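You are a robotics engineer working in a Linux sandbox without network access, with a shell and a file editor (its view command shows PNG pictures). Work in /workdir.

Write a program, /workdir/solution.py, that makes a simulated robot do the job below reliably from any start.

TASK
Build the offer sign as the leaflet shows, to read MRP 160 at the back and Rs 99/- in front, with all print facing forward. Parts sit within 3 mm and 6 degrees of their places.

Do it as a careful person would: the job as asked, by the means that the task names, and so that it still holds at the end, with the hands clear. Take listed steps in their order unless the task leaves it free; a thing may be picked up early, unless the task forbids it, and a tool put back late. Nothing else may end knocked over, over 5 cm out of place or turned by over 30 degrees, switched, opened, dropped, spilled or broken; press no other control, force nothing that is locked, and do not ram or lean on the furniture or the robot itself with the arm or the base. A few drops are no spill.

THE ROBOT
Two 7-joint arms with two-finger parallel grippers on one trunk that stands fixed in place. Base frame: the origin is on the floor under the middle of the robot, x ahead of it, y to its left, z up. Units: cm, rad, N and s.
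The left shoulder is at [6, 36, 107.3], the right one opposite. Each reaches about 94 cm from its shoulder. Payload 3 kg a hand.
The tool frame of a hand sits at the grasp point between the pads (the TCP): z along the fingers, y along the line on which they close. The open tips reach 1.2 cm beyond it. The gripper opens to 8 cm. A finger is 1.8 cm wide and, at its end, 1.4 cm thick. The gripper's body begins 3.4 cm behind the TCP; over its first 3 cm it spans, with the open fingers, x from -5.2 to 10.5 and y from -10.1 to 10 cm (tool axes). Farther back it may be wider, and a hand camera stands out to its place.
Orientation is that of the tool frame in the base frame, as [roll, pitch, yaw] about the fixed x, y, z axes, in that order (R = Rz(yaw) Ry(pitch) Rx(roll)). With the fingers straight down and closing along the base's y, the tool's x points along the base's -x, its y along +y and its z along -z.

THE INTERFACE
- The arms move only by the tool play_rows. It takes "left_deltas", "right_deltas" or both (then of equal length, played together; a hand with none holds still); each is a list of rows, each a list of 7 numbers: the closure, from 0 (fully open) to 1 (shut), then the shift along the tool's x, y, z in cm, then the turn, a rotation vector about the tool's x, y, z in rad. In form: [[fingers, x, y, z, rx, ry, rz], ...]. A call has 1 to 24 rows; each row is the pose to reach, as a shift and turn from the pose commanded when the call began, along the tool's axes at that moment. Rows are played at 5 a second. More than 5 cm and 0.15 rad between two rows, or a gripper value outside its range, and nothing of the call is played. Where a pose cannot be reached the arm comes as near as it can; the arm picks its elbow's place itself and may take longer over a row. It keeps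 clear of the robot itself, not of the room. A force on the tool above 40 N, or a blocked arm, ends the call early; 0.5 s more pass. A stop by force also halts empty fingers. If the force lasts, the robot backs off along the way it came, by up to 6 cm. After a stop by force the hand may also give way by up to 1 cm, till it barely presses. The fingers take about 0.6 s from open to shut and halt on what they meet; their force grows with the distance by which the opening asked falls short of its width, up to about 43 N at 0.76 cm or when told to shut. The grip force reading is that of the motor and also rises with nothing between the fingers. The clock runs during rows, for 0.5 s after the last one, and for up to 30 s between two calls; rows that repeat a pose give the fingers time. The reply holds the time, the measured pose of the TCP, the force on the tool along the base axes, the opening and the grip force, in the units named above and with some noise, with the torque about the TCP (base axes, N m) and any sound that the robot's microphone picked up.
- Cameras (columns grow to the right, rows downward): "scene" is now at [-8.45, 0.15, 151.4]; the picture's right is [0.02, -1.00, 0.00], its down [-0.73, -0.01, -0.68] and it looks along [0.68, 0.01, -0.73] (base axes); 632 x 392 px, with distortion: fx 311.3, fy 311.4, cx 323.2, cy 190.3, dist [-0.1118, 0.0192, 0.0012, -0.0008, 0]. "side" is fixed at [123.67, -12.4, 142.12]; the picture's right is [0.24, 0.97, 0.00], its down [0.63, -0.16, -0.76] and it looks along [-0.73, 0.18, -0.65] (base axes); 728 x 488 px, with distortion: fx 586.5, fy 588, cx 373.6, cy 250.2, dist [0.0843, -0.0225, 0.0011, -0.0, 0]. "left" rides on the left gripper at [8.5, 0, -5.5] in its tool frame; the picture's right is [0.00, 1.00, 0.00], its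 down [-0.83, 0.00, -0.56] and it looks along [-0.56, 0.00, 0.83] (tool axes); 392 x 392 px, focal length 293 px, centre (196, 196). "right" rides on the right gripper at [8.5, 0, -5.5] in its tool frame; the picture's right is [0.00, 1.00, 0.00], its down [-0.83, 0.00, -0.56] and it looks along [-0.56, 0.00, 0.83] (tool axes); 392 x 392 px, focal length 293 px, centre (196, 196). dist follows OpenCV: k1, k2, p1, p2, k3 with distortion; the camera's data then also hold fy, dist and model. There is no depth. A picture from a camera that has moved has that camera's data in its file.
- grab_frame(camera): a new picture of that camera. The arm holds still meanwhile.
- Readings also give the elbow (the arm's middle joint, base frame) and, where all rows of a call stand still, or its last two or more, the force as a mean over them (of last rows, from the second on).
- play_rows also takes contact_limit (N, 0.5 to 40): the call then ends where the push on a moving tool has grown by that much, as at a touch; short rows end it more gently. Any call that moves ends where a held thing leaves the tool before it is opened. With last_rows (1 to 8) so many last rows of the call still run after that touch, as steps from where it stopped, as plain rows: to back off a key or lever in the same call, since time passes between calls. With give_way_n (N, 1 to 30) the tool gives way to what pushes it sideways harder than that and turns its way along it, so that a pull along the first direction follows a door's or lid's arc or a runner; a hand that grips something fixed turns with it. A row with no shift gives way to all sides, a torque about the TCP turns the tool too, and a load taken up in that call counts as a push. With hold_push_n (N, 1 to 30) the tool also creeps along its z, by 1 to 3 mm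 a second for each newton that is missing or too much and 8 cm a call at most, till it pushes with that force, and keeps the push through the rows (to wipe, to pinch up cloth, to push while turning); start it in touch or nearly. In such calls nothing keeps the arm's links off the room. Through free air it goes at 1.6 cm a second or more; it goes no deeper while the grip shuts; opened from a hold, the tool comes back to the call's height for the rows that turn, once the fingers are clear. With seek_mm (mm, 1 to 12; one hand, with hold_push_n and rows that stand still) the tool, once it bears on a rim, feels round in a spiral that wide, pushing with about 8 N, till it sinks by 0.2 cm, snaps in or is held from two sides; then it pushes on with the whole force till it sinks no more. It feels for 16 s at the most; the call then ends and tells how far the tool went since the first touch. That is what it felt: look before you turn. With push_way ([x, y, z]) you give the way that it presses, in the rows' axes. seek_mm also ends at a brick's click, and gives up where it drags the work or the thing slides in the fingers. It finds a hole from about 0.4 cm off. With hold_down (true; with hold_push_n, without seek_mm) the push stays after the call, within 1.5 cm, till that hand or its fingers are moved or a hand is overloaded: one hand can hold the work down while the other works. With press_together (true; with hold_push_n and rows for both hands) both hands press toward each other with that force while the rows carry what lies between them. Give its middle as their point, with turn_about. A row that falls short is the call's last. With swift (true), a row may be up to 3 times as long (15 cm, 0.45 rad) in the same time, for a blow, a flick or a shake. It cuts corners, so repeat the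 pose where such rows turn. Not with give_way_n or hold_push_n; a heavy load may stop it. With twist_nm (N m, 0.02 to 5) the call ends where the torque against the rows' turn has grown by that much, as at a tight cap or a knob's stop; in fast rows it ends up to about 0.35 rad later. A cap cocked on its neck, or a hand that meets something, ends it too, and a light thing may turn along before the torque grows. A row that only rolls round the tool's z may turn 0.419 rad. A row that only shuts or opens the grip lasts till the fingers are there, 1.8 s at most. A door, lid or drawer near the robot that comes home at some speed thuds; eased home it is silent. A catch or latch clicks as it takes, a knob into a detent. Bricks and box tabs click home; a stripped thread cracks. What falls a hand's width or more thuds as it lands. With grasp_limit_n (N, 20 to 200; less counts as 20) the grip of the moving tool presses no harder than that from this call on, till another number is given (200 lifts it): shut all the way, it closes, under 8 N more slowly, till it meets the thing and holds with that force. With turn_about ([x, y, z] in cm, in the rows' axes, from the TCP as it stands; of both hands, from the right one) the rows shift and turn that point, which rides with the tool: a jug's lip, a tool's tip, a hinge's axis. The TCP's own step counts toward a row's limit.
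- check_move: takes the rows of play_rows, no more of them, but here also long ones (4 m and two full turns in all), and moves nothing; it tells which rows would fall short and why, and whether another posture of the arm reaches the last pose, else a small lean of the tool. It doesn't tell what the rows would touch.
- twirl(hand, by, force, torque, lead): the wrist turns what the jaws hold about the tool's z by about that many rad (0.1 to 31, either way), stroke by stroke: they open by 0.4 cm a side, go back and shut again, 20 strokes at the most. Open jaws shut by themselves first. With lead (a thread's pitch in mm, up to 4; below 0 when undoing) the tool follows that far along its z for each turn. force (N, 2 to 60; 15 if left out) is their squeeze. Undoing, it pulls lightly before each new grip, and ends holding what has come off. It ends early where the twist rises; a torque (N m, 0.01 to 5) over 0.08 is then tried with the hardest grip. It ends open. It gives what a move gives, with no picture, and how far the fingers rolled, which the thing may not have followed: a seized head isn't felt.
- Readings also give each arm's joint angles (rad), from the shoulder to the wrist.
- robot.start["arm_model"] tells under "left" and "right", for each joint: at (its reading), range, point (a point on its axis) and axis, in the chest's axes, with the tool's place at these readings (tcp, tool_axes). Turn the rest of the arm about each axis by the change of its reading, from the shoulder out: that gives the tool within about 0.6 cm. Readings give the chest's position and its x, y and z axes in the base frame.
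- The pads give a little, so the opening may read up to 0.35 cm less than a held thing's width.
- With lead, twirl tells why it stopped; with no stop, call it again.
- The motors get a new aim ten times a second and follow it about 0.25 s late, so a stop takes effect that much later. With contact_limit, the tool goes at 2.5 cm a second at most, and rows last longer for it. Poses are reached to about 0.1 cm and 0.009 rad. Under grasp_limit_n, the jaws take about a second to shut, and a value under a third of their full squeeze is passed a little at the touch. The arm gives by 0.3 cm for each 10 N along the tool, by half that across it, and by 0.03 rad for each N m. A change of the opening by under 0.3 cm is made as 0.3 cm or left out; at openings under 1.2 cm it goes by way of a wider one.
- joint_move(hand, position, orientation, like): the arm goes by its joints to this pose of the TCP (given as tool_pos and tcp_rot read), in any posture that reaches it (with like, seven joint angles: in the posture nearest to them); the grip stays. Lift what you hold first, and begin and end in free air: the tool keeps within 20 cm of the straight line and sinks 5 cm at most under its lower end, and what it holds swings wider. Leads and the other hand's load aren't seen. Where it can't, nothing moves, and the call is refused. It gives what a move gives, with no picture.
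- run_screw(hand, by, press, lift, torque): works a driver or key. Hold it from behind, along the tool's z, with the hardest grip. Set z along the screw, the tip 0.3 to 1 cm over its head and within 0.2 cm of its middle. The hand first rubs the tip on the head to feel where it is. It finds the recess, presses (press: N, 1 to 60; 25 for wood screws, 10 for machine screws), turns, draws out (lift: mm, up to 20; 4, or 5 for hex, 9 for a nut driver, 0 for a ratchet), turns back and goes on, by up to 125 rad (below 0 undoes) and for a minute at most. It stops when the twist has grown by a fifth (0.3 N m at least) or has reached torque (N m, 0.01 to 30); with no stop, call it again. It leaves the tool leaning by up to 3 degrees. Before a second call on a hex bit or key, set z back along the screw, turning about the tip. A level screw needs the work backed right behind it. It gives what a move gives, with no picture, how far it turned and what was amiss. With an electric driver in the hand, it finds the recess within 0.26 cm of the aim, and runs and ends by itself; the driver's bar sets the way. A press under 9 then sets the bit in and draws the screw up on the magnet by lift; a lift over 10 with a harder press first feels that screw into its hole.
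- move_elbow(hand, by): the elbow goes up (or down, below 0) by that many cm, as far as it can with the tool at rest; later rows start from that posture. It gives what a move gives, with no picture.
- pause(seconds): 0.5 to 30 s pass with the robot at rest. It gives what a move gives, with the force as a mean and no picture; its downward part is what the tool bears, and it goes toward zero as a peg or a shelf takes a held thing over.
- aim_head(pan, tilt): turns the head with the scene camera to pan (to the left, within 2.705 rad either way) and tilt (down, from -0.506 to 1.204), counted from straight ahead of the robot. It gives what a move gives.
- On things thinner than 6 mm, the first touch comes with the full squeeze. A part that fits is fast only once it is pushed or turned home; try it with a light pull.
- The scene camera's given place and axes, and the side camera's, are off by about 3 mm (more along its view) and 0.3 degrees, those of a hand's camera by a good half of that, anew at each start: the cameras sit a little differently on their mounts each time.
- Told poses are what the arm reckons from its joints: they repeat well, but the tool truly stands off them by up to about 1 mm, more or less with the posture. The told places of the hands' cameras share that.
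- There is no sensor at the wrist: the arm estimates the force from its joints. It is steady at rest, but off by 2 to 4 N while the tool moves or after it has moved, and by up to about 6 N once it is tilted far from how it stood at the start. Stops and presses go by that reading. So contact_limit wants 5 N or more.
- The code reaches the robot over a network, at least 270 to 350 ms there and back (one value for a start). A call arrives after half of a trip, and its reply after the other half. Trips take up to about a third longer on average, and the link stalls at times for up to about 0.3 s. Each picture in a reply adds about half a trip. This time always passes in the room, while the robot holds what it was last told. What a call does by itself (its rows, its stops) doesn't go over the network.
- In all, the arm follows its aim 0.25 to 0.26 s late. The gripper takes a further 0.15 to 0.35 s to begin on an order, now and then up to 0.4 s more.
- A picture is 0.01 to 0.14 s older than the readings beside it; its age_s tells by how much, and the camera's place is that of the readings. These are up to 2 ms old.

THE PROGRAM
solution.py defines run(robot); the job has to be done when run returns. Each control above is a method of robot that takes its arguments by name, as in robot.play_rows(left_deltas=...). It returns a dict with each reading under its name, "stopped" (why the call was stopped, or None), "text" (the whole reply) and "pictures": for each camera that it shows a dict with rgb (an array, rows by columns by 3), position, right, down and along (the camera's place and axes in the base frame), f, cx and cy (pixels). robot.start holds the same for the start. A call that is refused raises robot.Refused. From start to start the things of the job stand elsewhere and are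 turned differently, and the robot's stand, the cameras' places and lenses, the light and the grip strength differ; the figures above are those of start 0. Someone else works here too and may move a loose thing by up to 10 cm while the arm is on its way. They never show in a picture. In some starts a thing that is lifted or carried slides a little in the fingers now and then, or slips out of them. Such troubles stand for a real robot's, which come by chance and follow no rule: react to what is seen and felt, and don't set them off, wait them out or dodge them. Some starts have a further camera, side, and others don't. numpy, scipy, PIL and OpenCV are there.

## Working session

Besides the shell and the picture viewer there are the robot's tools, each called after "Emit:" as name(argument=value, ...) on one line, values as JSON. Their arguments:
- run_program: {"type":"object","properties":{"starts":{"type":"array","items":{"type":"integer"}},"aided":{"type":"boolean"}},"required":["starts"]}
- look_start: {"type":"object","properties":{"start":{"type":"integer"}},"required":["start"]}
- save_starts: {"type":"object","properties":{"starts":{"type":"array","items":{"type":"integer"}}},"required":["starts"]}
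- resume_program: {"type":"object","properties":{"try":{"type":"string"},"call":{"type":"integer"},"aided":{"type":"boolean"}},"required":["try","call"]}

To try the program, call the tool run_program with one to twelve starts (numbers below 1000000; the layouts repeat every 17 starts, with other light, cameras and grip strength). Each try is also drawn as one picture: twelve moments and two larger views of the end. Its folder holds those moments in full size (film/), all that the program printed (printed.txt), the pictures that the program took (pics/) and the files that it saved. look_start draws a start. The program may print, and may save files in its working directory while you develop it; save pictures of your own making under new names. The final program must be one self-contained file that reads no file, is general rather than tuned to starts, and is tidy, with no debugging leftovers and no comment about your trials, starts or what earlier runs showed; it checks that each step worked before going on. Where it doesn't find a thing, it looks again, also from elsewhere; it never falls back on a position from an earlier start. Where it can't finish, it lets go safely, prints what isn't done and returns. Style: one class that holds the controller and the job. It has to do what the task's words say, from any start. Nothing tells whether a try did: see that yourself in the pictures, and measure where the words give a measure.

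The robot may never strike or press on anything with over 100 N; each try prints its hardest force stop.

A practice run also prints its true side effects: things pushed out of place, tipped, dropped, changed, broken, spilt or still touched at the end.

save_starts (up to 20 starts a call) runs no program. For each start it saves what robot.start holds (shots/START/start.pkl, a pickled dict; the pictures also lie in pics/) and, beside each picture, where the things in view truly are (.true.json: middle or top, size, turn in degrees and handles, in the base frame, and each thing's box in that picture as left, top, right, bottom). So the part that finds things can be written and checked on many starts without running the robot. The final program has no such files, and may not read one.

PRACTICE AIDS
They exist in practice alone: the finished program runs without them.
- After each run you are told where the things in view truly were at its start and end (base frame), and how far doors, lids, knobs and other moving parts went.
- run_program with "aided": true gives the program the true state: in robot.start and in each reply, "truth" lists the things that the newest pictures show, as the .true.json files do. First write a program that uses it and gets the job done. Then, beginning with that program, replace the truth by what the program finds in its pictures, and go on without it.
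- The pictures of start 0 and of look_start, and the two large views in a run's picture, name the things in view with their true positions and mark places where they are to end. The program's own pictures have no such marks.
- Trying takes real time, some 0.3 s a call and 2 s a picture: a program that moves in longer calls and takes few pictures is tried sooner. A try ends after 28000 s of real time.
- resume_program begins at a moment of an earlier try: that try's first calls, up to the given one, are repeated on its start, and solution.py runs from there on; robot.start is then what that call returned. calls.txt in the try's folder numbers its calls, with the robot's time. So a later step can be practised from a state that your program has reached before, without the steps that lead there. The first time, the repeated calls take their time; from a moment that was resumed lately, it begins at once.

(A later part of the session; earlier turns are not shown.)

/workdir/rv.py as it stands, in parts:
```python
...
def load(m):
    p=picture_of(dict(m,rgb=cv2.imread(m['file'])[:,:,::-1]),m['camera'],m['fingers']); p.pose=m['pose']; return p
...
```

```bash
cd /workdir && cat src/e_job.py
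```

```text
LINES = ((("MRP", "red"), ("1", "white"), ("6", "white"), ("0", "white")),
         (("Rs", "green"), ("9", "yellow"), ("9", "yellow"), ("/-", "yellow")))
PARKS = {"left": pointing((30, 36, 118), np.pi), "right": pointing((34, -40, 112), np.pi)}
# Places of a hand's camera that together cover the work area from all sides: x, y, z and azimuth in degrees.
VIEWS = {"right": ((28, -6, 110, 0), (52, -10, 110, 0), (74, -22, 110, 90), (84, -8, 110, 180), (56, -14, 110, 180),
                   (38, -24, 110, 90)),
         "left": ((40, 20, 112, -90), (58, 14, 112, 180), (88, 14, 112, 180), (76, 24, 112, -90), (62, 12, 112, 0))}
LEFT_LIMIT = span((-50, 49, 0), (150, 80, 200))
OFFSETS = [(0, 0, 0), (-2, 2, -3), (2, -2, -3), (-2, -2, 2), (2, 2, -5)] * 3
HOVER = 6.0


def leaflet_steps():
    """The places on the base in the leaflet's order, each with the depth to which its part goes in."""
    steps = [("block", colour, label, (x, y, top + 1.1), 1.2)
             for (y, top), line in zip(ROWS, LINES) for x, (label, colour) in zip(COLUMNS, line)]
    steps += [("post", "grey", "post", (x, HOLE_Y, 4.65), 3.0) for x in HOLES_X]
    steps += [("header", "green", "BLEACH", (0, HOLE_Y, 10.7), 1.8)]
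    return [SimpleNamespace(kind=kind, colour=colour, label=label, pose=frame(place), depth=depth, part=None)
            for kind, colour, label, place, depth in steps]


def altered(item, **changes):
    return SimpleNamespace(**{**vars(item), **changes})


def cheapest(moves):
    return min(filter(None, moves), key=lambda move: move.cost, default=None)


def over_goal(move):
    """Where a part is brought before it is lowered."""
    return shifted(move.goal, ((move.slot.depth if move.slot else 0.0) + 2.2) * UP)


def lean_cost(poses):
    return (np.arccos(np.clip(-poses[..., 2, 2], -1, 1)) / 0.35) ** 2


class SignBuilder:
    """Finds the parts with the hands' cameras and builds the sign. Any setback raises RuntimeError."""

    def __init__(self, robot):
        self.robot, self.state = robot, robot.start
        self.models = {hand: self.arm_model(hand) for hand in HANDS}
        self.mounts = {hand: np.eye(4) for hand in HANDS}
        self.closure = {hand: 0.0 for hand in HANDS}
        self.aims = {hand: self.tool(hand) for hand in HANDS}
        self.hand, self.held = None, None
        self.table = self.base = self.leaflet = self.holder = self.overview = self.inside = self.bare = None
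        self.parts, self.slots = [], leaflet_steps()

    # Readings and the model of the arms

    def arm_model(self, hand):
        data = self.state["arm_model"][hand]
        axes = Rotation.from_matrix(np.array(data["tool_axes"]).T).as_rotvec()
        return SimpleNamespace(chest=np.array(self.state["chest position"]), points=np.array(data["point"]),
                               axes=unit(np.array(data["axis"])), at=np.array(data["at"]),
                               limits=np.array(data["range"]), tool=frame(data["tcp"], axes))

    def tool(self, hand):
        turn = Rotation.from_euler("xyz", self.state[hand + "_tcp_rot"]).as_rotvec()
        return frame(self.state[hand + "_tool_pos"], turn)

    def opening(self, hand):
        return self.state[hand + "_opening"]

    def things(self):
        return [item for item in (self.base, self.leaflet, self.holder) if item] + self.parts

    def boxes_but(self, *left_out):
        return boxes_of(item for item in self.things() if not any(item is other for other in left_out))

    def room(self, hand):
        """What is in a hand's way besides the things: the table, the wall and the parked arm."""
        other = HANDS[1 - HANDS.index(hand)]
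        model = self.models[other]
        if not hasattr(model, "parked"):
            links = link_points(model, postures(model, PARKS[other][None])[0])[0]
            model.parked = ([(PARKS[other] @ pose, half + 1.5) for pose, half in HAND_BOXES + finger_boxes(8.0)]
                            + [(frame(link), np.full(3, LINK_RADIUS + 1.5)) for link in links])
        return [LEFT_LIMIT, *model.parked] + ([self.table_box()] if self.table else [])

    def table_box(self):
        return span((10, -80, self.table - 20), (150, 80, self.table))

    def reach_cost(self, hand, poses, fixed, margin):
        """Strain of the arm at each pose; infinite where it cannot get there with its links clear."""
        joints, strain = postures(self.models[hand], poses, margin)
        clear = point_gaps(link_points(self.models[hand], joints), fixed).min((1, 2)) > LINK_RADIUS + 3 * margin
        return joints, np.where(clear, strain, np.inf)

    def pose_cost(self, hand, poses, opening, boxes, least, rise=HOVER):
        """Cost of standing at each pose after coming straight down; infinite where the hand has no room."""
        fixed = boxes + self.room(hand)
        gaps = np.minimum(swept_gaps(poses, finger_boxes(opening), fixed), swept_gaps(poses, HAND_BOXES, fixed) - 0.1)
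        costs, roomy = np.full(len(poses), np.inf), gaps > least
        if roomy.any():
            above = poses[roomy]
            above[:, 2, 3] += rise
            strain = self.reach_cost(hand, np.concatenate([poses[roomy], above]), fixed, 0.18)[1]
            costs[roomy] = strain.reshape(2, -1).max(0) + 2 * np.maximum(0.8 - gaps[roomy], 0)
        return costs

    # Moving

    def play(self, hand, poses, **options):
        """Go through the poses; returns whether the arm was stopped on the way."""
        while poses:
            origin, rows = inverse(self.aims[hand]), []
            for pose in poses[:24]:
                turn = turn_of(origin @ pose)
                if rows and length(turn) > 2.0:
                    break
                rows.append([self.closure[hand], *(origin @ pose)[:3, 3].tolist(), *turn.tolist()])
            aim, poses = poses[len(rows) - 1], poses[len(rows):]
            self.state = self.robot.play_rows(**{hand + "_deltas": rows}, **options)
            trace("play", hand, len(rows), options, self.state)
            here, stopped = self.tool(hand), self.state["stopped"]
            distance, angle = apart(aim, here)
            self.aims[hand] = here if stopped or distance > 0.25 or angle > 0.02 else blend(aim, here, 0.25)
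            if self.held and ("left the tool" in str(stopped) or self.opening(hand) < self.held.width - 0.9):
                self.held = None
                raise RuntimeError("the part slipped out of the fingers")
            if stopped:
                return True
        return False

    def follow(self, hand, poses, **options):
        """Go through the poses in free air."""
        if self.play(hand, poses, **options):
            raise RuntimeError(f"the {hand} arm was stopped: {self.state['stopped']}")
        distance, angle = apart(self.tool(hand), poses[-1])
        if distance > 1.0 or angle > 0.06:
            raise RuntimeError(f"the {hand} arm fell short of its aim")

    def line(self, hand, goal, step=3.0, **options):
        self.follow(hand, straight(self.aims[hand], goal, step), **options)

    def rise(self, hand, height, step=1.0):
        if height > 0:
            self.line(hand, shifted(self.aims[hand], height * UP), step)

    def touch(self, hand, goal, step, force):
        """Go towards the goal till the hand meets something; returns how far above the goal it ended."""
        self.play(hand, straight(self.aims[hand], goal, step), contact_limit=force)
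        return self.tool(hand)[2, 3] - goal[2, 3]

    def set_opening(self, hand, opening):
        self.closure[hand] = float(np.clip(1 - opening / 8, 0, 1))
        self.play(hand, [self.aims[hand]] * 3)

    def routes(self, start, goal, step):
        """Ways to the goal, the low and short ones first: (straight up, across, straight down)."""
        change = (lean_and_yaw(goal)[1] - lean_and_yaw(start)[1] + np.pi) % (2 * np.pi) - np.pi
        lowest = min(start[2, 3], goal[2, 3])
        for detour, rise in itertools.product((False, True), (0, 2, 4, 6, 9, 12, 16, 21, 27)):
            first, last = (shifted(pose, max(lowest + rise - pose[2, 3], 0) * UP) for pose in (start, goal))
            for turn in (change, change - np.sign(change) * 2 * np.pi):
                across = sweep(first, last, turn, step)
                if detour:
                    middle = pointing((55, 0, across[len(across) // 2][2, 3]), lean_and_yaw(first)[1] + turn / 2)
                    across = sweep(first, middle, turn / 2, step) + sweep(middle, last, turn / 2, step)
                yield [straight(start, first, step), across, straight(last, goal, step)]

    def route(self, hand, start, goal, opening, held=None):
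        """The first way to the goal that the arm can take with room to spare, or None."""
        moving, fixed = HAND_BOXES + finger_boxes(opening), self.boxes_but(held and held.part) + self.room(hand)
        if held:
            moving = moving + boxes_of([altered(held.part, pose=held.pose)])
        ends = swept_gaps(np.array([start, goal]), moving, fixed)
        for up, across, down in self.routes(start, goal, 3.0 if held else 4.5):
            level = [up[-1], *across]
            level += [blend(one, two, share) for one, two in zip(level, across) for share in (1 / 3, 2 / 3)]
            if (swept_gaps(np.array(level), moving, fixed).min() < (1.1 if held else 1.5)
                    or swept_gaps(np.array(up), moving, fixed).min() < min(ends[0] - 0.15, 0.3)
                    or swept_gaps(np.array(down), moving, fixed).min() < min(ends[1] - 0.15, 0.3)):
                continue
            poses = up + across + down
            joints, strain = self.reach_cost(hand, np.array([start, *poses]), fixed, 0.0)
            if np.isfinite(strain[len(up) + 2:]).all() and np.abs(np.diff(joints, axis=0)).max() < 0.7:
                return [pose for pose, before in zip(poses, [start] + poses) if max(apart(pose, before)) > 1e-6] or [goal]
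        return None

    def way_to(self, hand, goal, opening):
        """The route of a hand from where it stands, or will stand once it is its turn."""
        start = self.aims[hand] if hand == self.hand else PARKS[hand]
        return self.route(hand, start, goal, max(opening, self.opening(hand)), self.held)

    def travel(self, hand, goal, opening=None):
        """Bring a hand to a pose, clear of everything, with the other arm parked."""
        if self.hand not in (None, hand):
            self.travel(self.hand, PARKS[self.hand])
        self.hand = hand
        self.raise_elbow(hand)
        poses = self.way_to(hand, goal, opening or 0.0)
        if poses is None:
            raise RuntimeError(f"no clear way for the {hand} arm")
        if opening:
            self.closure[hand] = float(1 - opening / 8)
        self.follow(hand, poses)

    def raise_elbow(self, hand):
        """The arm drifts sideways at its shoulder; bring it back to the posture that the plans assume."""
        joints, model, here = np.array(self.state[hand + "_joint angles"]), self.models[hand], self.tool(hand)
        if self.held or abs(joints[2]) < 0.7:
            return
        goal = shifted(here, max((self.table or 0) + 22 - here[2, 3], 0) * UP)
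        wanted, strain = postures(model, goal[None])
        if not np.isfinite(strain[0]):
            return
        self.line(hand, goal)
        joints = np.array(self.state[hand + "_joint angles"])
        passed = forward(model, np.linspace(joints, wanted[0], 12))[0]
        if swept_gaps(passed, HAND_BOXES + finger_boxes(8.0), self.boxes_but() + self.room(hand), 5).min() < 3:
            return
        try:
            self.state = self.robot.joint_move(hand=hand, position=goal[:3, 3].tolist(), like=wanted[0].tolist(),
                                               orientation=Rotation.from_matrix(goal[:3, :3]).as_euler("xyz").tolist())
            self.aims[hand] = self.tool(hand)
            trace("joint_move", hand, 0, {}, self.state)
        except self.robot.Refused:
            pass

    def park_both(self):
        for hand in HANDS:
            self.rise(hand, 112 - self.tool(hand)[2, 3], 4.5)
            here = self.aims[hand]
            turn = (lean_and_yaw(PARKS[hand])[1] - lean_and_yaw(here)[1] + np.pi) % (2 * np.pi) - np.pi
            self.follow(hand, sweep(here, PARKS[hand], turn, 4.5))

    # Looking

    def look(self, camera):
        reply = self.robot.grab_frame(camera=camera)
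        data = reply["pictures"][camera]
        if camera not in HANDS:
            return keep(picture_of(data, camera), reply, self)
        fingers = [(self.tool(camera) @ pose, half) for pose, half in finger_boxes(self.opening(camera))]
        picture = picture_of(data, camera, fingers)
        picture.pose = picture.pose @ self.mounts[camera]
        return keep(picture, reply, self)

    def look_around(self, offset):
        """Pictures of the work area from all sides, from places shifted by the offset."""
        pictures = []
        for hand in sorted(VIEWS, key=lambda side: side != (self.hand or "right")):
            for *eye, azimuth in VIEWS[hand]:
                goal = viewing(np.add(eye, offset), np.radians(azimuth), np.radians(65))
                if self.view_from(hand, goal):
                    pictures.append(self.look(hand))
        return pictures

    def view_from(self, hand, goal):
        """Go to a place to look from, if there is a way to it."""
        if self.way_to(hand, goal, 8.0) is None:
            return False
        self.travel(hand, goal, 8.0)
        return True

    def survey(self, offset=(0, 0, 0)):
        """Find everything anew."""
        if self.overview is None:
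            self.park_both()
            self.state = self.robot.aim_head(pan=0.12, tilt=0.85)
            self.overview = self.look("scene")
        pictures = self.look_around(offset)
        first = self.base is None
        if first:
            self.table = table_height(pictures)
        self.locate_base(pictures)
        if first:
            self.table = self.base.pose[2, 3] - 2.9
            self.refine_cameras([self.base], pictures)
        self.inside, self.bare = table_maps(pictures + [self.overview], self.table)
        self.leaflet = find_leaflet(pictures + [self.overview], self.table, self.inside, self.bare) or self.leaflet
        before = self.parts
        self.parts = [slot.part for slot in self.slots if slot.part]
        self.locate_standing(pictures)
        if first:
            self.refine_cameras([item for item in self.things() if item.kind not in ("leaflet", "post")], pictures)
        self.locate_fallen(pictures)
        for part in self.parts:
            self.recall(part, before)
            for picture in pictures:
                self.read(part, picture)
        self.read_closely()
        trace("survey", self)

    def refine_cameras(self, things, pictures):
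        corrections, rise = calibrate(things, pictures)
        self.mounts = {hand: self.mounts[hand] @ corrections[hand] for hand in HANDS}
        self.table += rise

    def locate_base(self, pictures):
        seated = [slot for slot in self.slots if slot.part]
        spread = (0.2, 0.2, 0.05, 0.001, 0.001, 0.02)
        if not self.base or align(self.base, pictures, boxes_of(slot.part for slot in seated), spread) < 0.6:
            base = find_base(pictures, self.table)
            if base is None:
                raise RuntimeError("the base is not to be seen")
            self.base = base
        for slot in seated:
            slot.part.pose = self.base.pose @ slot.pose
        for slot in seated:
            if not self.sits(slot, slot.part, pictures, self.base.pose):
                slot.part = None

    def locate_standing(self, pictures):
        for kind, colour in (("header", "green"), *(key for key in LABELS if key[0] == "block")):
            self.parts += find_parts(pictures, kind, colour, STANDING, [self.table], self.inside > 0,
                                     [item for item in self.things() if item is not self.holder])
        if not self.lacking("post", "grey"):
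            return
        others = [item for item in self.things() if item is not self.holder]
        tops = find_parts(pictures, "post", "grey", STANDING, [self.table + 0.6], self.bare > 0, others)
        self.holder = find_holder(pictures, tops[:4], self.table, boxes_of(others)) or self.holder
        shine = votes(pictures, "grey", self.table + 10.1)[0]
        for y in (-2.4, 2.4) if self.holder else ():
            post = thing("post", self.holder.pose @ frame((0, y, 3.85)), "grey")
            quality = align(post, pictures, self.boxes_but(), (0.08, 0.08, 0.05, 0.002, 0.002, 0.001))
            if quality > 0.45 and map_value(shine, post.pose[:3, 3]) > 0.4:
                self.parts.append(post)

    def lacking(self, kind, colour):
        """How many more parts of this kind and colour the sign takes than are known."""
        return (sum((slot.kind, slot.colour) == (kind, colour) for slot in self.slots)
                - sum((part.kind, part.colour) == (kind, colour) for part in self.parts))

    def locate_fallen(self, pictures):
        pass

    def recall(self, part, before):
        """Keep what was read on a part that has not moved."""
        for old, turn in itertools.product(before, HALF_TURNS):
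            distance, angle = apart(part.pose @ turn, old.pose)
            if old.colour == part.colour and old.kind == part.kind and distance < 0.35 and angle < 0.08:
                part.pose, part.label, part.evidence = part.pose @ turn, old.label, old.evidence
                return

    def read(self, part, picture):
        """Add what a picture shows of a part's print. Once that is sure, name the part and turn its frame to it."""
        if part.label:
            return
        fits, clarity = print_evidence(part, picture, self.boxes_but(part))
        worth = np.minimum(clarity / 6, 1)[:, None] ** 2
        part.evidence = part.evidence + worth * (-np.log(1 - np.clip(fits, 0, 0.97) ** 2) - 0.3)
        second, best = np.sort(part.evidence.ravel())[-2:]
        if best > (0.7 if part.kind == "block" else 0.25) and best - second > 0.25:
            turn, index = np.unravel_index(part.evidence.argmax(), part.evidence.shape)
            part.pose, part.label = part.pose @ HALF_TURNS[turn], LABELS[part.kind, part.colour][index]

    def unmatched(self):
        """The open places for which no part is known."""
        labels, result = [part.label for part in self.loose()], []
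        for slot in self.slots:
            if not slot.part:
                labels.remove(slot.label) if slot.label in labels else result.append(slot)
        return result

    def loose(self):
        return [part for part in self.parts if not any(slot.part is part for slot in self.slots)]

    def read_closely(self):
        """Look at unread parts from nearby, as long as a part of their kind is wanted."""
        eyes = []
        for _ in range(24):
            wanted = {(slot.kind, slot.colour) for slot in self.unmatched()}
            unread = [part for part in self.parts if not part.label and (part.kind, part.colour) in wanted
                      and sum(owner is part for owner, _ in eyes) < 4]
            views = [(*view, part) for part in unread
                     for view in self.reading_views(part, [eye for owner, eye in eyes if owner is part])]
            for _, hand, goal, part in sorted(views, key=lambda view: -view[0])[:12]:
                if self.view_from(hand, goal):
                    break
            else:
                return
            eyes.append((part, carry(goal, CAMERA_PLACE)))
            picture = self.look(hand)
            for other in unread:
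                seen = altered(other)
                if align(seen, [picture], self.boxes_but(other), (0.12, 0.12, 0.05, 0.002, 0.002, 0.02)) > 0.5:
                    other.pose = seen.pose
                    self.read(other, picture)

    def reading_views(self, part, used):
        """Good places to see the face that may bear the print, as (merit, hand, tool pose)."""
        half, others, views = part.shape.half, self.boxes_but(part), []
        for turn, index in ((HALF_TURNS[0], [0, 2]), (HALF_TURNS[3], [1, 3])):
            pose, hope = part.pose @ turn, np.clip(part.evidence[index].max(), -0.6, 0.1)
            face = carry(pose, [(x * half[0], -half[1], z * half[2]) for x in (-0.6, 0.6) for z in (-0.35, 0.2, 0.75)])
            for azimuth, rise, distance in itertools.product(np.radians(np.arange(0, 360, 20)),
                                                             np.radians((35, 45, 55, 65, 75)), (14, 18, 23)):
                way = np.array([-np.cos(azimuth) * np.cos(rise), -np.sin(azimuth) * np.cos(rise), np.sin(rise)])
                eye, frontal = face.mean(0) + distance * way, -way @ pose[:3, 1]
                if frontal < 0.25 or any(length(eye - other) < 6 for other in used):
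                    continue
                shown = 1 - hidden(eye, face, others, 0.2).mean()
                merit = min(293 * frontal / distance, 10) * shown ** 3 * np.exp(4 * hope) - distance / 100
                views += [(merit, viewing(eye, azimuth, rise + tip)) for tip in (0.2, -0.1) if merit > 1]
        result = []
        for hand in HANDS if views else ():
            costs = self.pose_cost(hand, np.array([pose for _, pose in views]), 8.0, self.boxes_but(), 1.6)
            ranked = [(merit - cost - 3 * (hand != self.hand) - 0.03 * apart(pose, self.tool(hand))[0], hand, pose)
                      for (merit, pose), cost in zip(views, costs) if np.isfinite(cost)]
            result += sorted(ranked, key=lambda view: -view[0])[:3]
        return result

    def sits(self, slot, part, pictures, base):
        """Whether the pictures show the part home in its place; its pose is fitted on the way."""
        part.pose = home = base @ slot.pose
        quality = align(part, pictures, self.boxes_but(part), (0.08, 0.08, 0.4, 0.015, 0.015, 0.015))
        distance, angle = apart(part.pose, home)
        trace("sits", part, quality, home)
        return quality > 0.45 and distance < 0.27 and angle < 0.08
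```

```bash
cd /workdir && cat src/f_plan.py src/g_hand.py
```

```text
    # Planning

    def holds(self, part, boxes, skews=SQUARE):
        """The grasps that have room, cheapest first."""
        grasps, result = grasps_of(part, skews), []
        for hand, width in itertools.product(HANDS, {grasp[1] for grasp in grasps}):
            some = [grasp for grasp in grasps if grasp[1] == width]
            poses = part.pose @ np.array([grasp[0] for grasp in some])
            costs = self.pose_cost(hand, poses, width + 0.5, boxes, 0.1)
            costs[swept_gaps(poses, HAND_BOXES, boxes_of([part])) < 0.3] = np.inf
            result += [SimpleNamespace(part=part, hand=hand, grasp=grasp, width=width, slot=None,
                                       cost=own + cost + 0.4 * (hand != self.hand))
                       for (grasp, _, own), cost in zip(some, costs) if np.isfinite(cost)]
        return sorted(result, key=lambda hold: hold.cost)

    def pair(self, holds, goals, boxes, least, count, shorts=(0.0,)):
        """Moves that set a held part down at one of the goals, or short of it, cheapest first."""
        moves = []
        for hand, width in {(hold.hand, hold.width) for hold in holds} if goals else ():
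            some = [hold for hold in holds if (hold.hand, hold.width) == (hand, width)]
            poses = goals[0] @ np.array([hold.grasp for hold in some])
            costs = np.array([hold.cost for hold in some]) + lean_cost(poses)
            costs[swept_gaps(poses, HAND_BOXES + finger_boxes(width), [self.table_box()]) < 0.3] = np.inf
            options = [(some[index], costs[index] + short, goal, short) for index in np.argsort(costs)[:count]
                       if np.isfinite(costs[index]) for goal in goals for short in shorts]
            if not options:
                continue
            poses = np.array([shifted(goal, short * UP) @ hold.grasp for hold, _, goal, short in options])
            extra = self.pose_cost(hand, poses, width + 0.45, boxes, least)
            moves += [altered(hold, cost=cost + more, goal=goal)
                      for (hold, cost, goal, _), more in zip(options, extra) if np.isfinite(more)]
        return sorted(moves, key=lambda move: move.cost)

    def seatings(self, holds, slot, boxes):
        """Moves of a part straight into its place, cheapest first."""
        home = self.base.pose @ slot.pose
        if slot.kind == "post":
            goals = [home @ frame(turn=yaw * UP) for yaw in np.radians(np.arange(0, 360, 15))]
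            moves = [move for turn in HALF_TURNS[:2]
                     for move in self.pair(holds, [goal @ turn for goal in goals], boxes, 0.1, 12)]
        else:
            moves = self.pair(holds, [home], boxes, 0.0, 40, (0.0, 0.3, 0.6) if slot.kind == "block" else (0.0,))
        return sorted((altered(move, slot=slot) for move in moves), key=lambda move: move.cost)

    def workable(self, move):
        """Whether the arm finds its way to the part, and with the part to the goal."""
        held, start = SimpleNamespace(part=move.part, pose=inverse(move.grasp)), move.part.pose @ move.grasp
        if self.held:
            start = self.aims[move.hand]
        elif not self.way_to(move.hand, shifted(start, HOVER * UP), move.width + 0.5):
            return False
        return bool(self.route(move.hand, start, over_goal(move) @ move.grasp, move.width, held))

    def first_workable(self, moves):
        return next(filter(self.workable, moves[:4] + moves[4::len(moves) // 8 + 1]), None)

    def free_goals(self, part, rest, boxes):
        """Poses in this attitude on the bare table with room all round, near the part and the base."""
        half = np.abs(rest[:3, :3]) @ part.shape.half
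        spots = np.array(list(itertools.product(np.arange(30, 85, 3.0), np.arange(-24, 34, 3.0),
                                                [self.table + half[2]])))
        spots = spots[(map_value(self.bare, spots) > 2.5) & (map_value(self.inside, spots) > 4.0)]
        room = np.minimum(point_gaps(spots, boxes).min(1), map_value(self.inside, spots))
        costs = (0.03 * length(spots - part.pose[:3, 3]) + 0.03 * length(spots - self.base.pose[:3, 3])
                 + 0.5 * np.maximum(7 - room, 0))
        footprint, goals = np.array(list(itertools.product((-1, -0.5, 0, 0.5, 1), (-1, 1), [0]))) * half, []
        for spot in spots[np.argsort(costs)]:
            poses = np.array([upright(*spot, yaw) for yaw in yaw_of(self.base.pose) + np.radians(np.arange(0, 360, 30))])
            gaps = swept_gaps(poses @ rest, part.shape.boxes, boxes, 3.0)
            goals += [pose @ rest for pose, gap in zip(poses, gaps)
                      if gap > 2.8 and map_value(self.bare, carry(pose, footprint)).min() > 1.2]
            if len(goals) > 300:
                break
        return goals

    def set_downs(self, holds, rests, later=()):
        """Moves to free spots on the table in one of these attitudes, cheapest first."""
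        part = holds[0].part
        boxes = self.boxes_but(part)
        moves = [move for rest in rests
                 for move in self.pair(holds, self.free_goals(part, rest, boxes + list(later)), boxes, 0.3, 6)]
        return sorted(moves, key=lambda move: move.cost)

    def staging(self, holds, slot, later):
        """A move to a free spot from which the part can go to its place among the later boxes, or None."""
        best, tried = None, []
        for move in self.set_downs(holds, STANDING, later) if holds else ():
            if len(tried) >= 24 or (best and move.cost + 1.0 > best.cost):
                break
            if sum(apart(move.goal, goal)[1] < 0.1 for goal in tried) >= 3 or any(goal is move.goal for goal in tried):
                continue
            tried.append(move.goal)
            for onward in self.seatings(self.holds(altered(move.part, pose=move.goal), later), slot, later)[:1]:
                whole = altered(move, cost=move.cost + onward.cost + 2)
                if cheapest([best, whole]) is whole and self.workable(whole):
                    best = whole
        return best

    def best_move(self, holds, slot):
        """The best move with one of these grasps of a part: into its place, or to a spot on the way there."""
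        if not holds:
            return None
        boxes = self.boxes_but(holds[0].part)
        direct = self.first_workable(self.seatings(holds, slot, boxes))
        return direct if direct and direct.cost < 9 else cheapest([direct, self.staging(holds, slot, boxes)])

    def next_move(self, slot):
        """The next move towards filling this place."""
        parts = [part for part in self.loose() if part.label == slot.label]
        if not parts:
            raise RuntimeError(f"the {slot.kind} {slot.label} is not to be seen")
        for skews in (SQUARE, SKEWED):
            move = cheapest(self.best_move(self.holds(part, self.boxes_but(part), skews), slot) for part in parts)
            if move:
                return move
        raise RuntimeError(f"no way to take hold of the {slot.kind} {slot.label}")

    def boxes_at(self, slot, part):
        """What will stand around when this part's turn comes."""
        things, gone = [], [part]
        for earlier in self.slots[:[other is slot for other in self.slots].index(True)]:
            fitting = [other for other in self.loose() if other.label == earlier.label
                       and not any(other is one for one in gone)]
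            if not earlier.part:
                gone += fitting[:1]
                things.append(thing(earlier.kind, self.base.pose @ earlier.pose))
        return self.boxes_but(*gone) + boxes_of(things)

    def early_move(self):
        """A move for a part that the growing sign would shut in, or None."""
        for slot in [slot for slot in self.slots if not slot.part][1:]:
            for part in [part for part in self.loose() if part.label == slot.label and part.kind != "post"]:
                later = self.boxes_at(slot, part)
                holds = self.holds(part, later)
                if not holds or holds[0].cost > 7:
                    move = self.staging(self.holds(part, self.boxes_but(part)), slot, later)
                    if move and (not holds or move.cost < holds[0].cost + 6):
                        return move
        return None

    # Handling

    def confirm(self, part, picture, spread):
        """Fit a part's pose to a picture; it has to be about where it was thought to be."""
        seen = altered(part)
        quality = align(seen, [picture], self.boxes_but(part), spread)
        trace("confirm", seen, quality, part.pose)
        if quality < (0.35 if part.kind == "post" else 0.5):
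            raise RuntimeError(f"the {part.kind} {part.label} is not where it should be")
        part.pose = seen.pose

    def finger_room(self, pose, width, part):
        """The widest useful opening that the neighbours leave at this pose."""
        gap = swept_gaps(pose[None], finger_boxes(width), self.boxes_but(part))[0]
        return min(width + float(np.clip(2 * (gap - 0.4), 0.5, 1.4)), 8.0)

    def pick(self, move):
        """Take hold of a part and lift it clear; returns the hold as it turned out."""
        hand, part = move.hand, move.part
        opening = self.finger_room(part.pose @ move.grasp, move.width, part)
        self.travel(hand, shifted(part.pose @ move.grasp, HOVER * UP), opening)
        spread = (0.15, 0.15, 0.02, 0.002, 0.002, 0.001 if part.kind == "post" else 0.1 / part.shape.half[0])
        for height in (2.0, 0.0):
            self.confirm(part, self.look(hand), spread)
            self.line(hand, shifted(part.pose @ move.grasp, height * UP), 1.0, contact_limit=8)
        self.confirm(part, self.look(hand), spread)
        found = inverse(self.tool(hand)) @ part.pose
        square, width = between_pads(part, found)
        self.set_opening(hand, 0.0)
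        if not width - 0.45 < self.opening(hand) < move.width + 0.3:
            raise RuntimeError(f"the fingers missed the {part.kind} {part.label}")
        self.held = SimpleNamespace(part=part, pose=square, width=self.opening(hand))
        self.rise(hand, 3.5 if part.kind == "post" else 1.3)
        cocked = [blend(found, square, share) for share in (0.0, 0.5)] if self.opening(hand) > width + 0.05 else []
        self.measure_hold(self.look(hand), cocked)
        return altered(move, grasp=inverse(self.held.pose), width=max(width, self.opening(hand)), cost=0.0, slot=None)

    def measure_hold(self, picture, cocked=()):
        """Fit the held part's pose in the hand, which changes when it slides."""
        tool, part, others = self.tool(self.hand), self.held.part, self.boxes_but(self.held.part)

        def fit(pose, spread, doubt):
            seen = altered(part, pose=tool @ pose)
            return align(seen, [picture], others, spread, tool) - doubt, inverse(tool) @ seen.pose

        fits = [fit(self.held.pose, (0.06, 0.04, 0.06, 0.005, 0.015, 0.005), 0.0)]
        fits += [fit(pose, (0.15, 0.1, 0.15, 0.07, 0.05, 0.07), 0.0) for pose in cocked]
        if max(quality for quality, _ in fits) < 0.9:
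            down = unit(-tool[2, :3] * (1, 0, 1))
            fits += [fit(shifted(self.held.pose, slide * down), (0.2, 0.04, 0.3, 0.005, 0.12, 0.005), 0.08)
                     for slide in (0.0, 0.5, 1.0, 1.5)]
        quality, pose = max(fits, key=lambda fit: fit[0])
        trace("hold", altered(part, pose=tool @ pose), [fit[0] for fit in fits], tool @ self.held.pose)
        if quality > 0.3:
            self.held.pose = pose

    def base_in(self, picture, slot):
        """The base's pose as this picture shows it, fitted around one place."""
        seen, boxes = altered(self.base), self.boxes_but(self.base, self.held and self.held.part)
        if self.held:
            boxes += boxes_of([altered(self.held.part, pose=self.tool(self.hand) @ self.held.pose)])
        pivot = frame(carry(self.base.pose, slot.pose[:3, 3] * (1, 1, 0)))
        quality = align(seen, [picture], boxes, (0.12, 0.12, 0.04, 0.001, 0.001, 0.008), pivot)
        trace("base", seen, quality, self.base.pose)
        if quality < 0.4:
            raise RuntimeError("the base is not where it should be")
        return seen.pose

    def insert(self, move):
        """Steer the held part over its place by sight and lower it in as far as the hand has room."""
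        hand, slot = move.hand, move.slot
        place = inverse(self.base.pose) @ move.goal
        for _ in range(3):
            for _ in range(2):
                picture = self.look(hand)
                self.measure_hold(picture)
                home = self.base_in(picture, slot) @ place @ inverse(self.held.pose)
                self.line(hand, shifted(home, (slot.depth + 0.5) * UP), 1.0, contact_limit=10)
            shorts = np.arange(-0.1, slot.depth - 0.3, 0.1)
            poses = np.array([shifted(move.goal, short * UP) for short in shorts]) @ inverse(self.held.pose)
            clear = swept_gaps(poses, HAND_BOXES + finger_boxes(self.held.width), self.boxes_but(move.part)) > 0.1
            if not clear.any():
                raise RuntimeError(f"no room for the hand at the place of the {slot.kind} {slot.label}")
            goal = shifted(home, shorts[clear.argmax()] * UP)
            if self.touch(hand, goal, 0.3, 10) > 0.3:
                trace("blocked", self.tool(hand)[:3, 3] - home[:3, 3])
                self.play(hand, [self.aims[hand]] * 3, hold_push_n=8, seek_mm=3, push_way=(-home[2, :3]).tolist())
            trace("inserted", self.tool(hand)[:3, 3] - home[:3, 3], shorts[clear.argmax()])
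            if self.tool(hand)[2, 3] < goal[2, 3] + 0.3:
                return
            self.rise(hand, home[2, 3] + slot.depth + 1.0 - self.aims[hand][2, 3])
        raise RuntimeError(f"the {slot.kind} {slot.label} does not go in")

    def lower(self, move):
        """Lower the held part till it bears on the table."""
        self.measure_hold(self.look(move.hand))
        goal = move.goal @ inverse(self.held.pose)
        self.line(move.hand, shifted(goal, 1.0 * UP), 1.0, contact_limit=10)
        self.touch(move.hand, shifted(goal, -0.1 * UP), 0.3, 7)

    def release(self, hand):
        """Open the fingers and draw the hand straight up."""
        part, self.held = self.held and self.held.part, None
        self.set_opening(hand, self.finger_room(self.tool(hand), self.opening(hand), part))
        self.rise(hand, min(HOVER, self.table + 25 - self.tool(hand)[2, 3]))

    def put(self, move):
        """Bring the held part to the goal of the move, let go and see that it stands there."""
        hand, part, slot = move.hand, move.part, move.slot
        self.travel(hand, over_goal(move) @ inverse(self.held.pose))
        self.insert(move) if slot else self.lower(move)
        part.pose = move.goal
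        self.release(hand)
        picture = self.look(hand)
        if slot is None:
            self.confirm(part, picture, (0.15, 0.15, 0.02, 0.002, 0.002, 0.1 / part.shape.half.max()))
        elif self.sits(slot, part, [picture], self.base_in(picture, slot)):
            slot.part = part
        else:
            raise RuntimeError(f"the {slot.kind} {slot.label} does not sit in its place")

    def carry_out(self, move, slot=None):
        """Make a move; if the part lies otherwise in the fingers than planned, choose its goal anew."""
        trace("move", move)
        hold = self.pick(move)
        distance, angle = apart(hold.grasp, move.grasp)
        if distance > 0.3 or angle > 0.06:
            move = self.best_move([hold], slot) if slot else self.first_workable(self.set_downs([hold], [rest_of(move.goal)]))
            if move is None:
                raise RuntimeError(f"the {hold.part.kind} {hold.part.label} lies badly in the fingers")
            trace("move", move)
        self.put(move)

    def free_hand(self):
        """After a setback: set down what the hand holds, and draw the hand back."""
        if self.hand is None:
            return
        if not self.held:
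            self.release(self.hand)
            return
        hold = SimpleNamespace(part=self.held.part, hand=self.hand, grasp=inverse(self.held.pose),
                               width=self.held.width, slot=None, cost=0.0)
        for rests in (STANDING, [rest_of(hold.part.pose)], LYING):
            move = self.first_workable(self.set_downs([hold], rests))
            if move:
                self.put(move)
                return
        self.let_go()

    def let_go(self):
        """Lower what the hand holds straight down till it bears on something, and let go of it."""
        here = self.aims[self.hand]
        self.touch(self.hand, shifted(here, (self.table + 1 - here[2, 3]) * UP), 1.0, 7)
        self.release(self.hand)

    # The job

    def assemble(self):
        for _ in self.slots:
            move = self.early_move()
            if move is None:
                break
            self.carry_out(move)
        for slot in self.slots:
            for _ in range(5):
                if not slot.part:
                    self.carry_out(self.next_move(slot), slot)
            if not slot.part:
                raise RuntimeError(f"the {slot.kind} {slot.label} does not get to its place")

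    def build(self):
        """Work till the sign stands; after each setback look at everything anew, from other places."""
        for offset in OFFSETS:
            try:
                self.free_hand()
                self.survey(offset)
                self.assemble()
                break
            except (RuntimeError, self.robot.Refused) as setback:
                print(f"Setback: {setback}.")
                trace("setback", setback)
        try:
            if self.held:
                self.let_go()
            if self.hand:
                self.travel(self.hand, PARKS[self.hand], 8.0)
        except (RuntimeError, self.robot.Refused) as setback:
            print(f"The arm is not back at rest: {setback}.")
        missing = [f"{slot.kind} {slot.label}" for slot in self.slots if not slot.part]
        print(f"Not in place: {', '.join(missing)}." if missing else "The sign is built.")


def run(robot):
    SignBuilder(robot).build()
```

```bash
cd /workdir && cat src/z_dev.py build.py mkexp.py exph.py rv.py sm.sh plan1.py data.py
```

```text
import pickle, time, traceback
DEV = SimpleNamespace(truth={}, log=None, t=0, meta=[], B=None, n=0)
NAMES = {'1': 'one', '6': 'six', '0': 'zero', '8': 'eight', '9': 'nine', '5': 'five', '/-': 'stroke', 'MRP': 'red', 'Rs': 'green word', 'BLEACH': 'header', 'post': 'sign post'}


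def say(*args):
    if DEV.log:
        print('%6.1f' % DEV.t, *args, file=DEV.log, flush=True)


def fmt(v, n=2):
    return '[' + ' '.join('%.*f' % (n, x) for x in np.ravel(v)) + ']'


def versus(item):
    name = NAMES.get(item.label) or {'base': 'sign base', 'holder': 'holder', 'leaflet': 'leaflet'}.get(item.kind) or item.colour
    ts = [t for t in DEV.truth if name in t['name'] and (item.kind != 'post' or 'holder' not in t['name'])]
    if not ts:
        return ''
    t = min(ts, key=lambda t: length(np.array(t['centre']) - item.pose[:3, 3]))
    return 'err %s yaw %.1f tilt %.1f/%s' % (fmt(item.pose[:3, 3] - t['centre']), (np.degrees(yaw_of(item.pose)) - t['yaw'] + 180) % 360 - 180, np.degrees(np.arccos(np.clip(item.pose[2, 2], -1, 1))), t['tilt'])


def change(a, b):
    return fmt(a[:3, 3] - b[:3, 3]) + fmt(np.degrees(turn_of(a @ inverse(b))), 1)


def trace(kind, *a):
    if not DEV.log:
        return
    if kind in ('play', 'joint_move'):
        hand, n, options, st = a
        DEV.t = st['t']
        say('  .', kind, hand[0], n, options or '', fmt(st[hand + '_tool_pos']), 'o%.2f g%.0f' % (st[hand + '_opening'], st[hand + '_grasp_force']), 'F' + fmt(st[hand + '_wrist_force'], 0), 'q' + fmt(st[hand + '_joint angles'], 1), (st['stopped'] or '')[:70], st.get('heard') or '')
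    elif kind == 'candidate':
        say('  . cand', a[0].kind, a[0].colour, fmt(a[0].pose[:3, 3], 1), 's%.2f q%.2f' % a[1:3])
    elif kind in ('confirm', 'hold', 'base', 'sits'):
        say(' ', kind, a[0].label or '', 'q' + fmt(a[1]), 'moved', change(a[0].pose, a[2]), versus(a[0]))
    elif kind == 'survey':
        B = a[0]
        say('SURVEY table %.2f' % B.table, *(h + change(B.mounts[h], np.eye(4)) for h in HANDS))
        for item in B.things():
            say('   ', item.kind, item.colour or '', item.label, fmt(item.pose[:3, 3], 1), versus(item))
    elif kind == 'move':
        m = a[0]
        say('MOVE', m.part.label, m.hand, 'to slot' if m.slot else 'to table ' + fmt(m.goal[:3, 3], 1), 'w%.2f cost %.1f' % (m.width, m.cost), 'lean %.0f->%.0f' % tuple(np.degrees(np.arccos(np.clip(-(p @ m.grasp)[2, 2], -1, 1))) for p in (m.part.pose, m.goal)))
    elif kind == 'setback':
        say('SETBACK', a[0], '<-', ' '.join('%s:%d' % (f.name, f.lineno) for f in traceback.extract_tb(a[0].__traceback__)))
        snapshot()
    else:
        say(' ', kind, *(fmt(x) if not isinstance(x, str) else x for x in a))


def keep(picture, reply, builder):
    if reply.get('truth'):
        names = {t['name'] for t in reply['truth']}
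        DEV.truth = reply['truth'] + [t for t in DEV.truth if t['name'] not in names]
    data = {k: v for k, v in reply['pictures'][picture.camera].items() if k != 'rgb'}
    held = builder.held and (builder.held.part.kind, builder.held.part.colour, builder.held.pose)
    DEV.meta.append(dict(data, camera=picture.camera, pose=picture.pose, fingers=picture.fingers, truth=reply.get('truth'), held=held, t=DEV.t,
                         tool=builder.tool(picture.camera) if picture.camera in HANDS else None,
                         things=[(i.kind, i.colour, i.label, i.pose) for i in builder.things()]))
    say('  . picture', len(DEV.meta) - 1)
    return picture


def snapshot():
    pickle.dump(DEV.meta, open('meta.pkl', 'wb'))


def run(robot):
    DEV.log = open('log.txt', 'w')
    DEV.B = SignBuilder(robot)
    try:
        DEV.B.build()
    finally:
        snapshot()
        say('END')
import glob,sys
src=''.join(open(f).read() for f in sorted(glob.glob('/workdir/src/*.py')))
open('/workdir/lib.py','w').write(src)
if 'sol' in sys.argv: open('/workdir/solution.py','w').write(src)
import sys
open('/workdir/solution.py','w').write(open('/workdir/lib.py').read()+'\n\n'+open(sys.argv[1]).read())
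LAB={'one':'1','six':'6','zero':'0','eight':'8','nine':'9','five':'5','stroke':'/-','red':'MRP','green':'Rs','header':'BLEACH','sign post':'post'}
def from_truth(robot, i):
    DEV.log = open('log.txt', 'w'); B = SignBuilder(robot); B.park_both(); B.table=74.0
    B.inside=B.bare=np.full(MAP_SIZE[::-1],10.0); B.inside[:100]=0; B.inside[:,:90]=0
    B.state=robot.aim_head(pan=0.12,tilt=0.85); B.overview=B.look('scene')
    tpose=lambda t:upright(*t['centre'],np.radians(t['yaw']))
    for t in pickle.load(open('/workdir/worlds.pkl','rb'))[i]:
        n=t['name']
        if n=='sign base': B.base=thing('base',tpose(t))
        elif 'leaflet' in n: B.leaflet=thing('leaflet',tpose(t))
        elif 'holder' in n: B.holder=thing('holder',tpose(t))
        elif [k for k in LAB if k in n]:
            kind='block' if 'block' in n else n.split()[1]; p=thing(kind,tpose(t),{'post':'grey','header':'green'}.get(kind,n.split()[0])); p.label=[v for k,v in LAB.items() if k in n][0]; B.parts.append(p)
    return B
# rv.py RUN idx... : view pictures of a run with the model overlaid ; load(run,i)
from data import *
import sys,glob,os
def metas(run):
    d=glob.glob('runs/%s*'%run)[0]; M=pickle.load(open(d+'/meta.pkl','rb'))
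    fs=sorted((f for f in glob.glob(d+'/pics/*.png') if not os.path.basename(f).startswith('000')),key=lambda f:int(os.path.basename(f).split('_')[0]))[-len(M):]
    for m,f in zip(M,fs): m['file']=f
    return M
def load(m):
    p=picture_of(dict(m,rgb=cv2.imread(m['file'])[:,:,::-1]),m['camera'],m['fingers']); p.pose=m['pose']; return p
def things(m):
    out=[]
    for k,c,l,T in m['things']:
        t=thing(k,T,c); t.label=l; out.append(t)
    if m['held']: out.append(thing(m['held'][0],m['tool']@m['held'][2],m['held'][1]))
    return out
if __name__=='__main__':
    M=metas(sys.argv[1]); ims=[]
    for a in sys.argv[2:]:
        m=M[int(a.rstrip('n'))]; ims.append(cv2.resize(draw(load(m),[] if a.endswith('n') else [t for t in things(m) if t.kind!='leaflet'],2),(520,520),interpolation=cv2.INTER_AREA))
    n=min(3,len(ims)) if len(ims)!=4 else 2
    while len(ims)%n: ims.append(ims[0]*0)
    save('v/a.png',np.vstack([np.hstack(ims[i:i+n]) for i in range(0,len(ims),n)]))
def builder(run,k,start):
    M=metas(run); m=M[k]; st=pickle.load(open(f'shots/{start%17}/start.pkl','rb')); B=SignBuilder(SimpleNamespace(start=st)); B.state=dict(st); B.table=74.0
    B.inside,B.bare=table_maps([load(x) for x in M[:12]],74.0)
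    for kd,c,l,T in m['things']:
        t=thing(kd,T,c); t.label=l
        if kd in('base','leaflet','holder'): setattr(B,kd,t)
        else: B.parts.append(t)
    for s in B.slots:
        for p in B.parts:
            if length((B.base.pose@s.pose)[:3,3]-p.pose[:3,3])<.4: s.part=p
    B.hand=m['camera']; B.aims[B.hand]=m['tool']
    return B,m
#!/bin/bash
# compact summary of a run's log
grep -E 'SETBACK|MOVE|blocked|inserted|sits|SURVEY|END' $1/log.txt | sed -E 's/ +/ /g' | cut -c1-${2:-150}
from data import *
import time,sys
LAB={'one':'1','six':'6','zero':'0','eight':'8','nine':'9','five':'5','stroke':'/-','red':'MRP','green':'Rs','header':'BLEACH','sign post':'post'}
def setup(i):
    st=pickle.load(open(f'shots/{i}/start.pkl','rb')); B=SignBuilder(SimpleNamespace(start=st)); B.table=74.0; B.hand='right'
    B.inside,B.bare=table_maps(views(i)[:9],74.0)
    for t in Ws[i]:
        n=t['name']
        if n=='sign base': B.base=thing('base',tpose(t))
        elif 'leaflet' in n: B.leaflet=thing('leaflet',tpose(t))
        elif 'holder' in n: B.holder=thing('holder',tpose(t))
        elif [k for k in LAB if k in n]:
            kind='block' if 'block' in n else n.split()[1]; p=thing(kind,tpose(t),{'post':'grey','header':'green'}.get(kind,n.split()[0])); p.label=[v for k,v in LAB.items() if k in n][0]; B.parts.append(p)
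    return B
def desc(m,slot):
    T=m.part.pose@m.grasp; return '%s%s:%s%d/w%.1f/c%.1f'%('' if slot else '*',m.part.label,m.hand[0],round(np.degrees(np.arccos(min(1,-T[2,2])))),m.width,m.cost)
def simulate(B):
    s=''
    def do(m,slot):
        nonlocal s
        s+=' '+desc(m,slot); h=m.hand; B.state=dict(B.state); B.state[h+'_opening']=m.width+1; B.closure[h]=1-(m.width+1)/8
        a=shifted(m.part.pose@m.grasp,HOVER*UP); b=shifted(m.goal@m.grasp,((slot.depth if slot else 0)+2.5)*UP)
        if B.route(h,B.last if h==B.hand else PARKS[h],a) is None: s+='[NOWAY1]'
        B.held=SimpleNamespace(part=m.part,pose=inverse(m.grasp),width=m.width)
        if B.route(h,m.part.pose@m.grasp,b) is None: s+='[NOWAY2]'
        B.held=None; m.part.pose=m.goal; B.hand=h; B.last=shifted(m.goal@m.grasp,HOVER*UP)
        if B.route(h,B.last,PARKS[h]) is None: s+='[NOPARK]'
        if slot: slot.part=m.part
    B.last=PARKS['right']
    for _ in range(6):
        m=B.early_move()
        if not m: break
        s+=' EARLY'; do(m,None)
    for slot in B.slots:
        for _ in range(4):
            if slot.part: break
            try: m=B.next_move(slot); do(m,m.slot)
            except RuntimeError as e:
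                s+=' FAIL(%s)'%slot.label; p=[p for p in B.loose() if p.label==slot.label][0]; p.pose=B.base.pose@slot.pose; slot.part=p
    return s
if __name__=='__main__':
    for i in map(int,sys.argv[1:]):
        B=setup(i); t0=time.time(); print(i,simulate(B),'t%.0f'%(time.time()-t0),flush=True)
import pickle
from lib import *
from worlds import runs
np.set_printoptions(precision=2,suppress=True,linewidth=200)
Ws=pickle.load(open('/workdir/worlds.pkl','rb'))
def toolpose(st,h):
    T=frame(st[h+'_tool_pos']); T[:3,:3]=Rotation.from_euler('xyz',st[h+'_tcp_rot']).as_matrix(); return T
def pic(p):
    h=p['camera']; f=[]
    if h in HANDS: T=toolpose(p['state'],h); f=[(T@a,b) for a,b in finger_boxes(p['state'][h+'_opening'])]
    q=picture_of(p,h,f); q.raw=p; return q
def views(i): return [pic(p) for p in pickle.load(open(runs()[i]+'/views.pkl','rb'))]
def tpose(t): return upright(*t['centre'],np.radians(t['yaw']))
def truth(i,name): return [t for t in Ws[i] if name in t['name']]
def draw(p,things,k=2,flip=True):
    im=cv2.resize((255*(np.clip(p.rgb,0,255)/255)**.7).astype(np.uint8),None,fx=k,fy=k,interpolation=cv2.INTER_CUBIC)
    for it in things:
        if it.shape.edges is None:
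            for T,h in boxes_of([it]):
                c=(project(p,carry(T,CORNERS*h))+.5)*k
                for a in range(8):
                    for b in (1,2,4):
                        if not a&b: cv2.line(im,tuple(c[a].astype(int)),tuple(c[a|b].astype(int)),(255,0,255),1)
            continue
        _,px,_,w=outline(it,p,boxes_of(o for o in things if o is not it))
        for (u,v),x in zip((px+.5)*k-.5,w): cv2.circle(im,(int(round(u*4)),int(round(v*4))),3,(0,255,255) if x==1 else (255,0,255),-1,cv2.LINE_AA,2)
    return im[::-1,::-1].copy() if flip and p.camera in HANDS else im
def save(path,im): cv2.imwrite(path,np.ascontiguousarray(im[:,:,::-1]))
```

```bash
cd /workdir && ls runs | tail -12 && grep -n -B6 -m2 SETBACK runs/015_start17/log.txt | cut -c1-220 | head -30; python - <<'E'
import pickle
st=pickle.load(open('shots/0/start.pkl','rb'))
import numpy as np
np.set_printoptions(precision=2,suppress=True)
m=st['arm_model']['left']
for k in ('range','point','axis','at'): print(k,np.array(m[k]).tolist())
E
```

```text
009_start29
009_start30
009_start31
009_start32
009_start33
010_start9
011_start9
012_start9
013_start9
014_start26
015_start17
015_start26
396- 438.8   inserted [0.00 -0.01 0.12] [-0.10]
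397- 440.9   . play l 3  [62.12 10.09 85.54] o2.52 g0 F[1 -1 -1] q[-0.3 0.7 0.8 1.9 -0.6 0.8 -2.7]  
398- 442.9   . play l 6  [62.09 10.14 91.39] o2.52 g0 F[1 -1 -0] q[-0.3 0.6 0.8 1.9 -0.5 0.9 -2.8]  
399- 442.9   . picture 84
400- 442.9   base  q[0.88] moved [-0.12 -0.03 -0.01][0.0 -0.0 -0.2] err [-0.00 -0.14 0.12] yaw -0.7 tilt 0.2/0
401- 442.9   sits post q[0.74] moved [-0.02 -0.00 0.29][-0.0 -0.2 0.0] err [0.03 -0.17 0.47] yaw 165.3 tilt 0.3/0
402: 442.9 SETBACK the post post does not sit in its place <- build:1488 assemble:1478 carry_out:1443 put:1431
--
523- 580.8   . play l 1 {'contact_limit': 10} [62.12 10.28 89.67] o1.12 g30 F[-0 -2 -1] q[0.0 0.4 0.4 2.0 -0.2 0.6 -0.4]  
524- 583.8   . play l 13 {'contact_limit': 10} [62.12 10.25 87.50] o1.12 g30 F[-1 -2 1] q[0.0 0.5 0.4 2.0 -0.2 0.6 -0.3] stopped in row 11 (left hand): the force on the tool changed by as muc 
525- 583.8   blocked [0.02 -0.02 1.36]
526- 594.1   . play l 3 {'hold_push_n': 8, 'seek_mm': 3, 'push_way': [0.10806438797963204, -0.011171392380424031, 0.9940811274955726]} [62.58 9.95 87.22] o1.12 g30 F[-2 -2 2] q[0.0 0.5 0.4 2.0 -0.2 0.6 -0.3] stopped in r
527- 594.1   inserted [0.48 -0.32 1.08] [-0.10]
528- 595.5   . play l 3  [62.65 9.96 90.11] o1.12 g30 F[1 -0 -2] q[0.0 0.4 0.4 2.0 -0.2 0.6 -0.4]  
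529: 595.5 SETBACK the post post does not go in <- build:1488 assemble:1478 carry_out:1443 put:1422 insert:1403
range [[-2.86234, 2.86234], [-1.72788, 1.72788], [-2.86234, 2.86234], [0.10472, 3.03687], [-2.86234, 2.86234], [-0.57596, 3.12414], [-3.64774, 2.07694]]
point [[6.0, 36.0, 0.0], [6.0, 36.0, 0.0], [-6.08, 37.38, 29.17], [1.26, 35.29, 32.3], [37.62, 26.57, 20.3], [37.62, 26.57, 20.3], [46.21, 24.65, 9.6]]
axis [[0.0, 0.0, -1.0], [0.1135, 0.9935, 0.0], [0.3823, -0.0437, -0.923], [0.2508, 0.9663, 0.0582], [-0.8459, 0.1896, 0.4985], [0.2189, 0.9757, 0.0005], [-0.0004, -0.0004, 1.0]]
at [0.11362, -0.39497, 0.15184, 2.48465, 0.06667, 1.04859, 0.21852]
```

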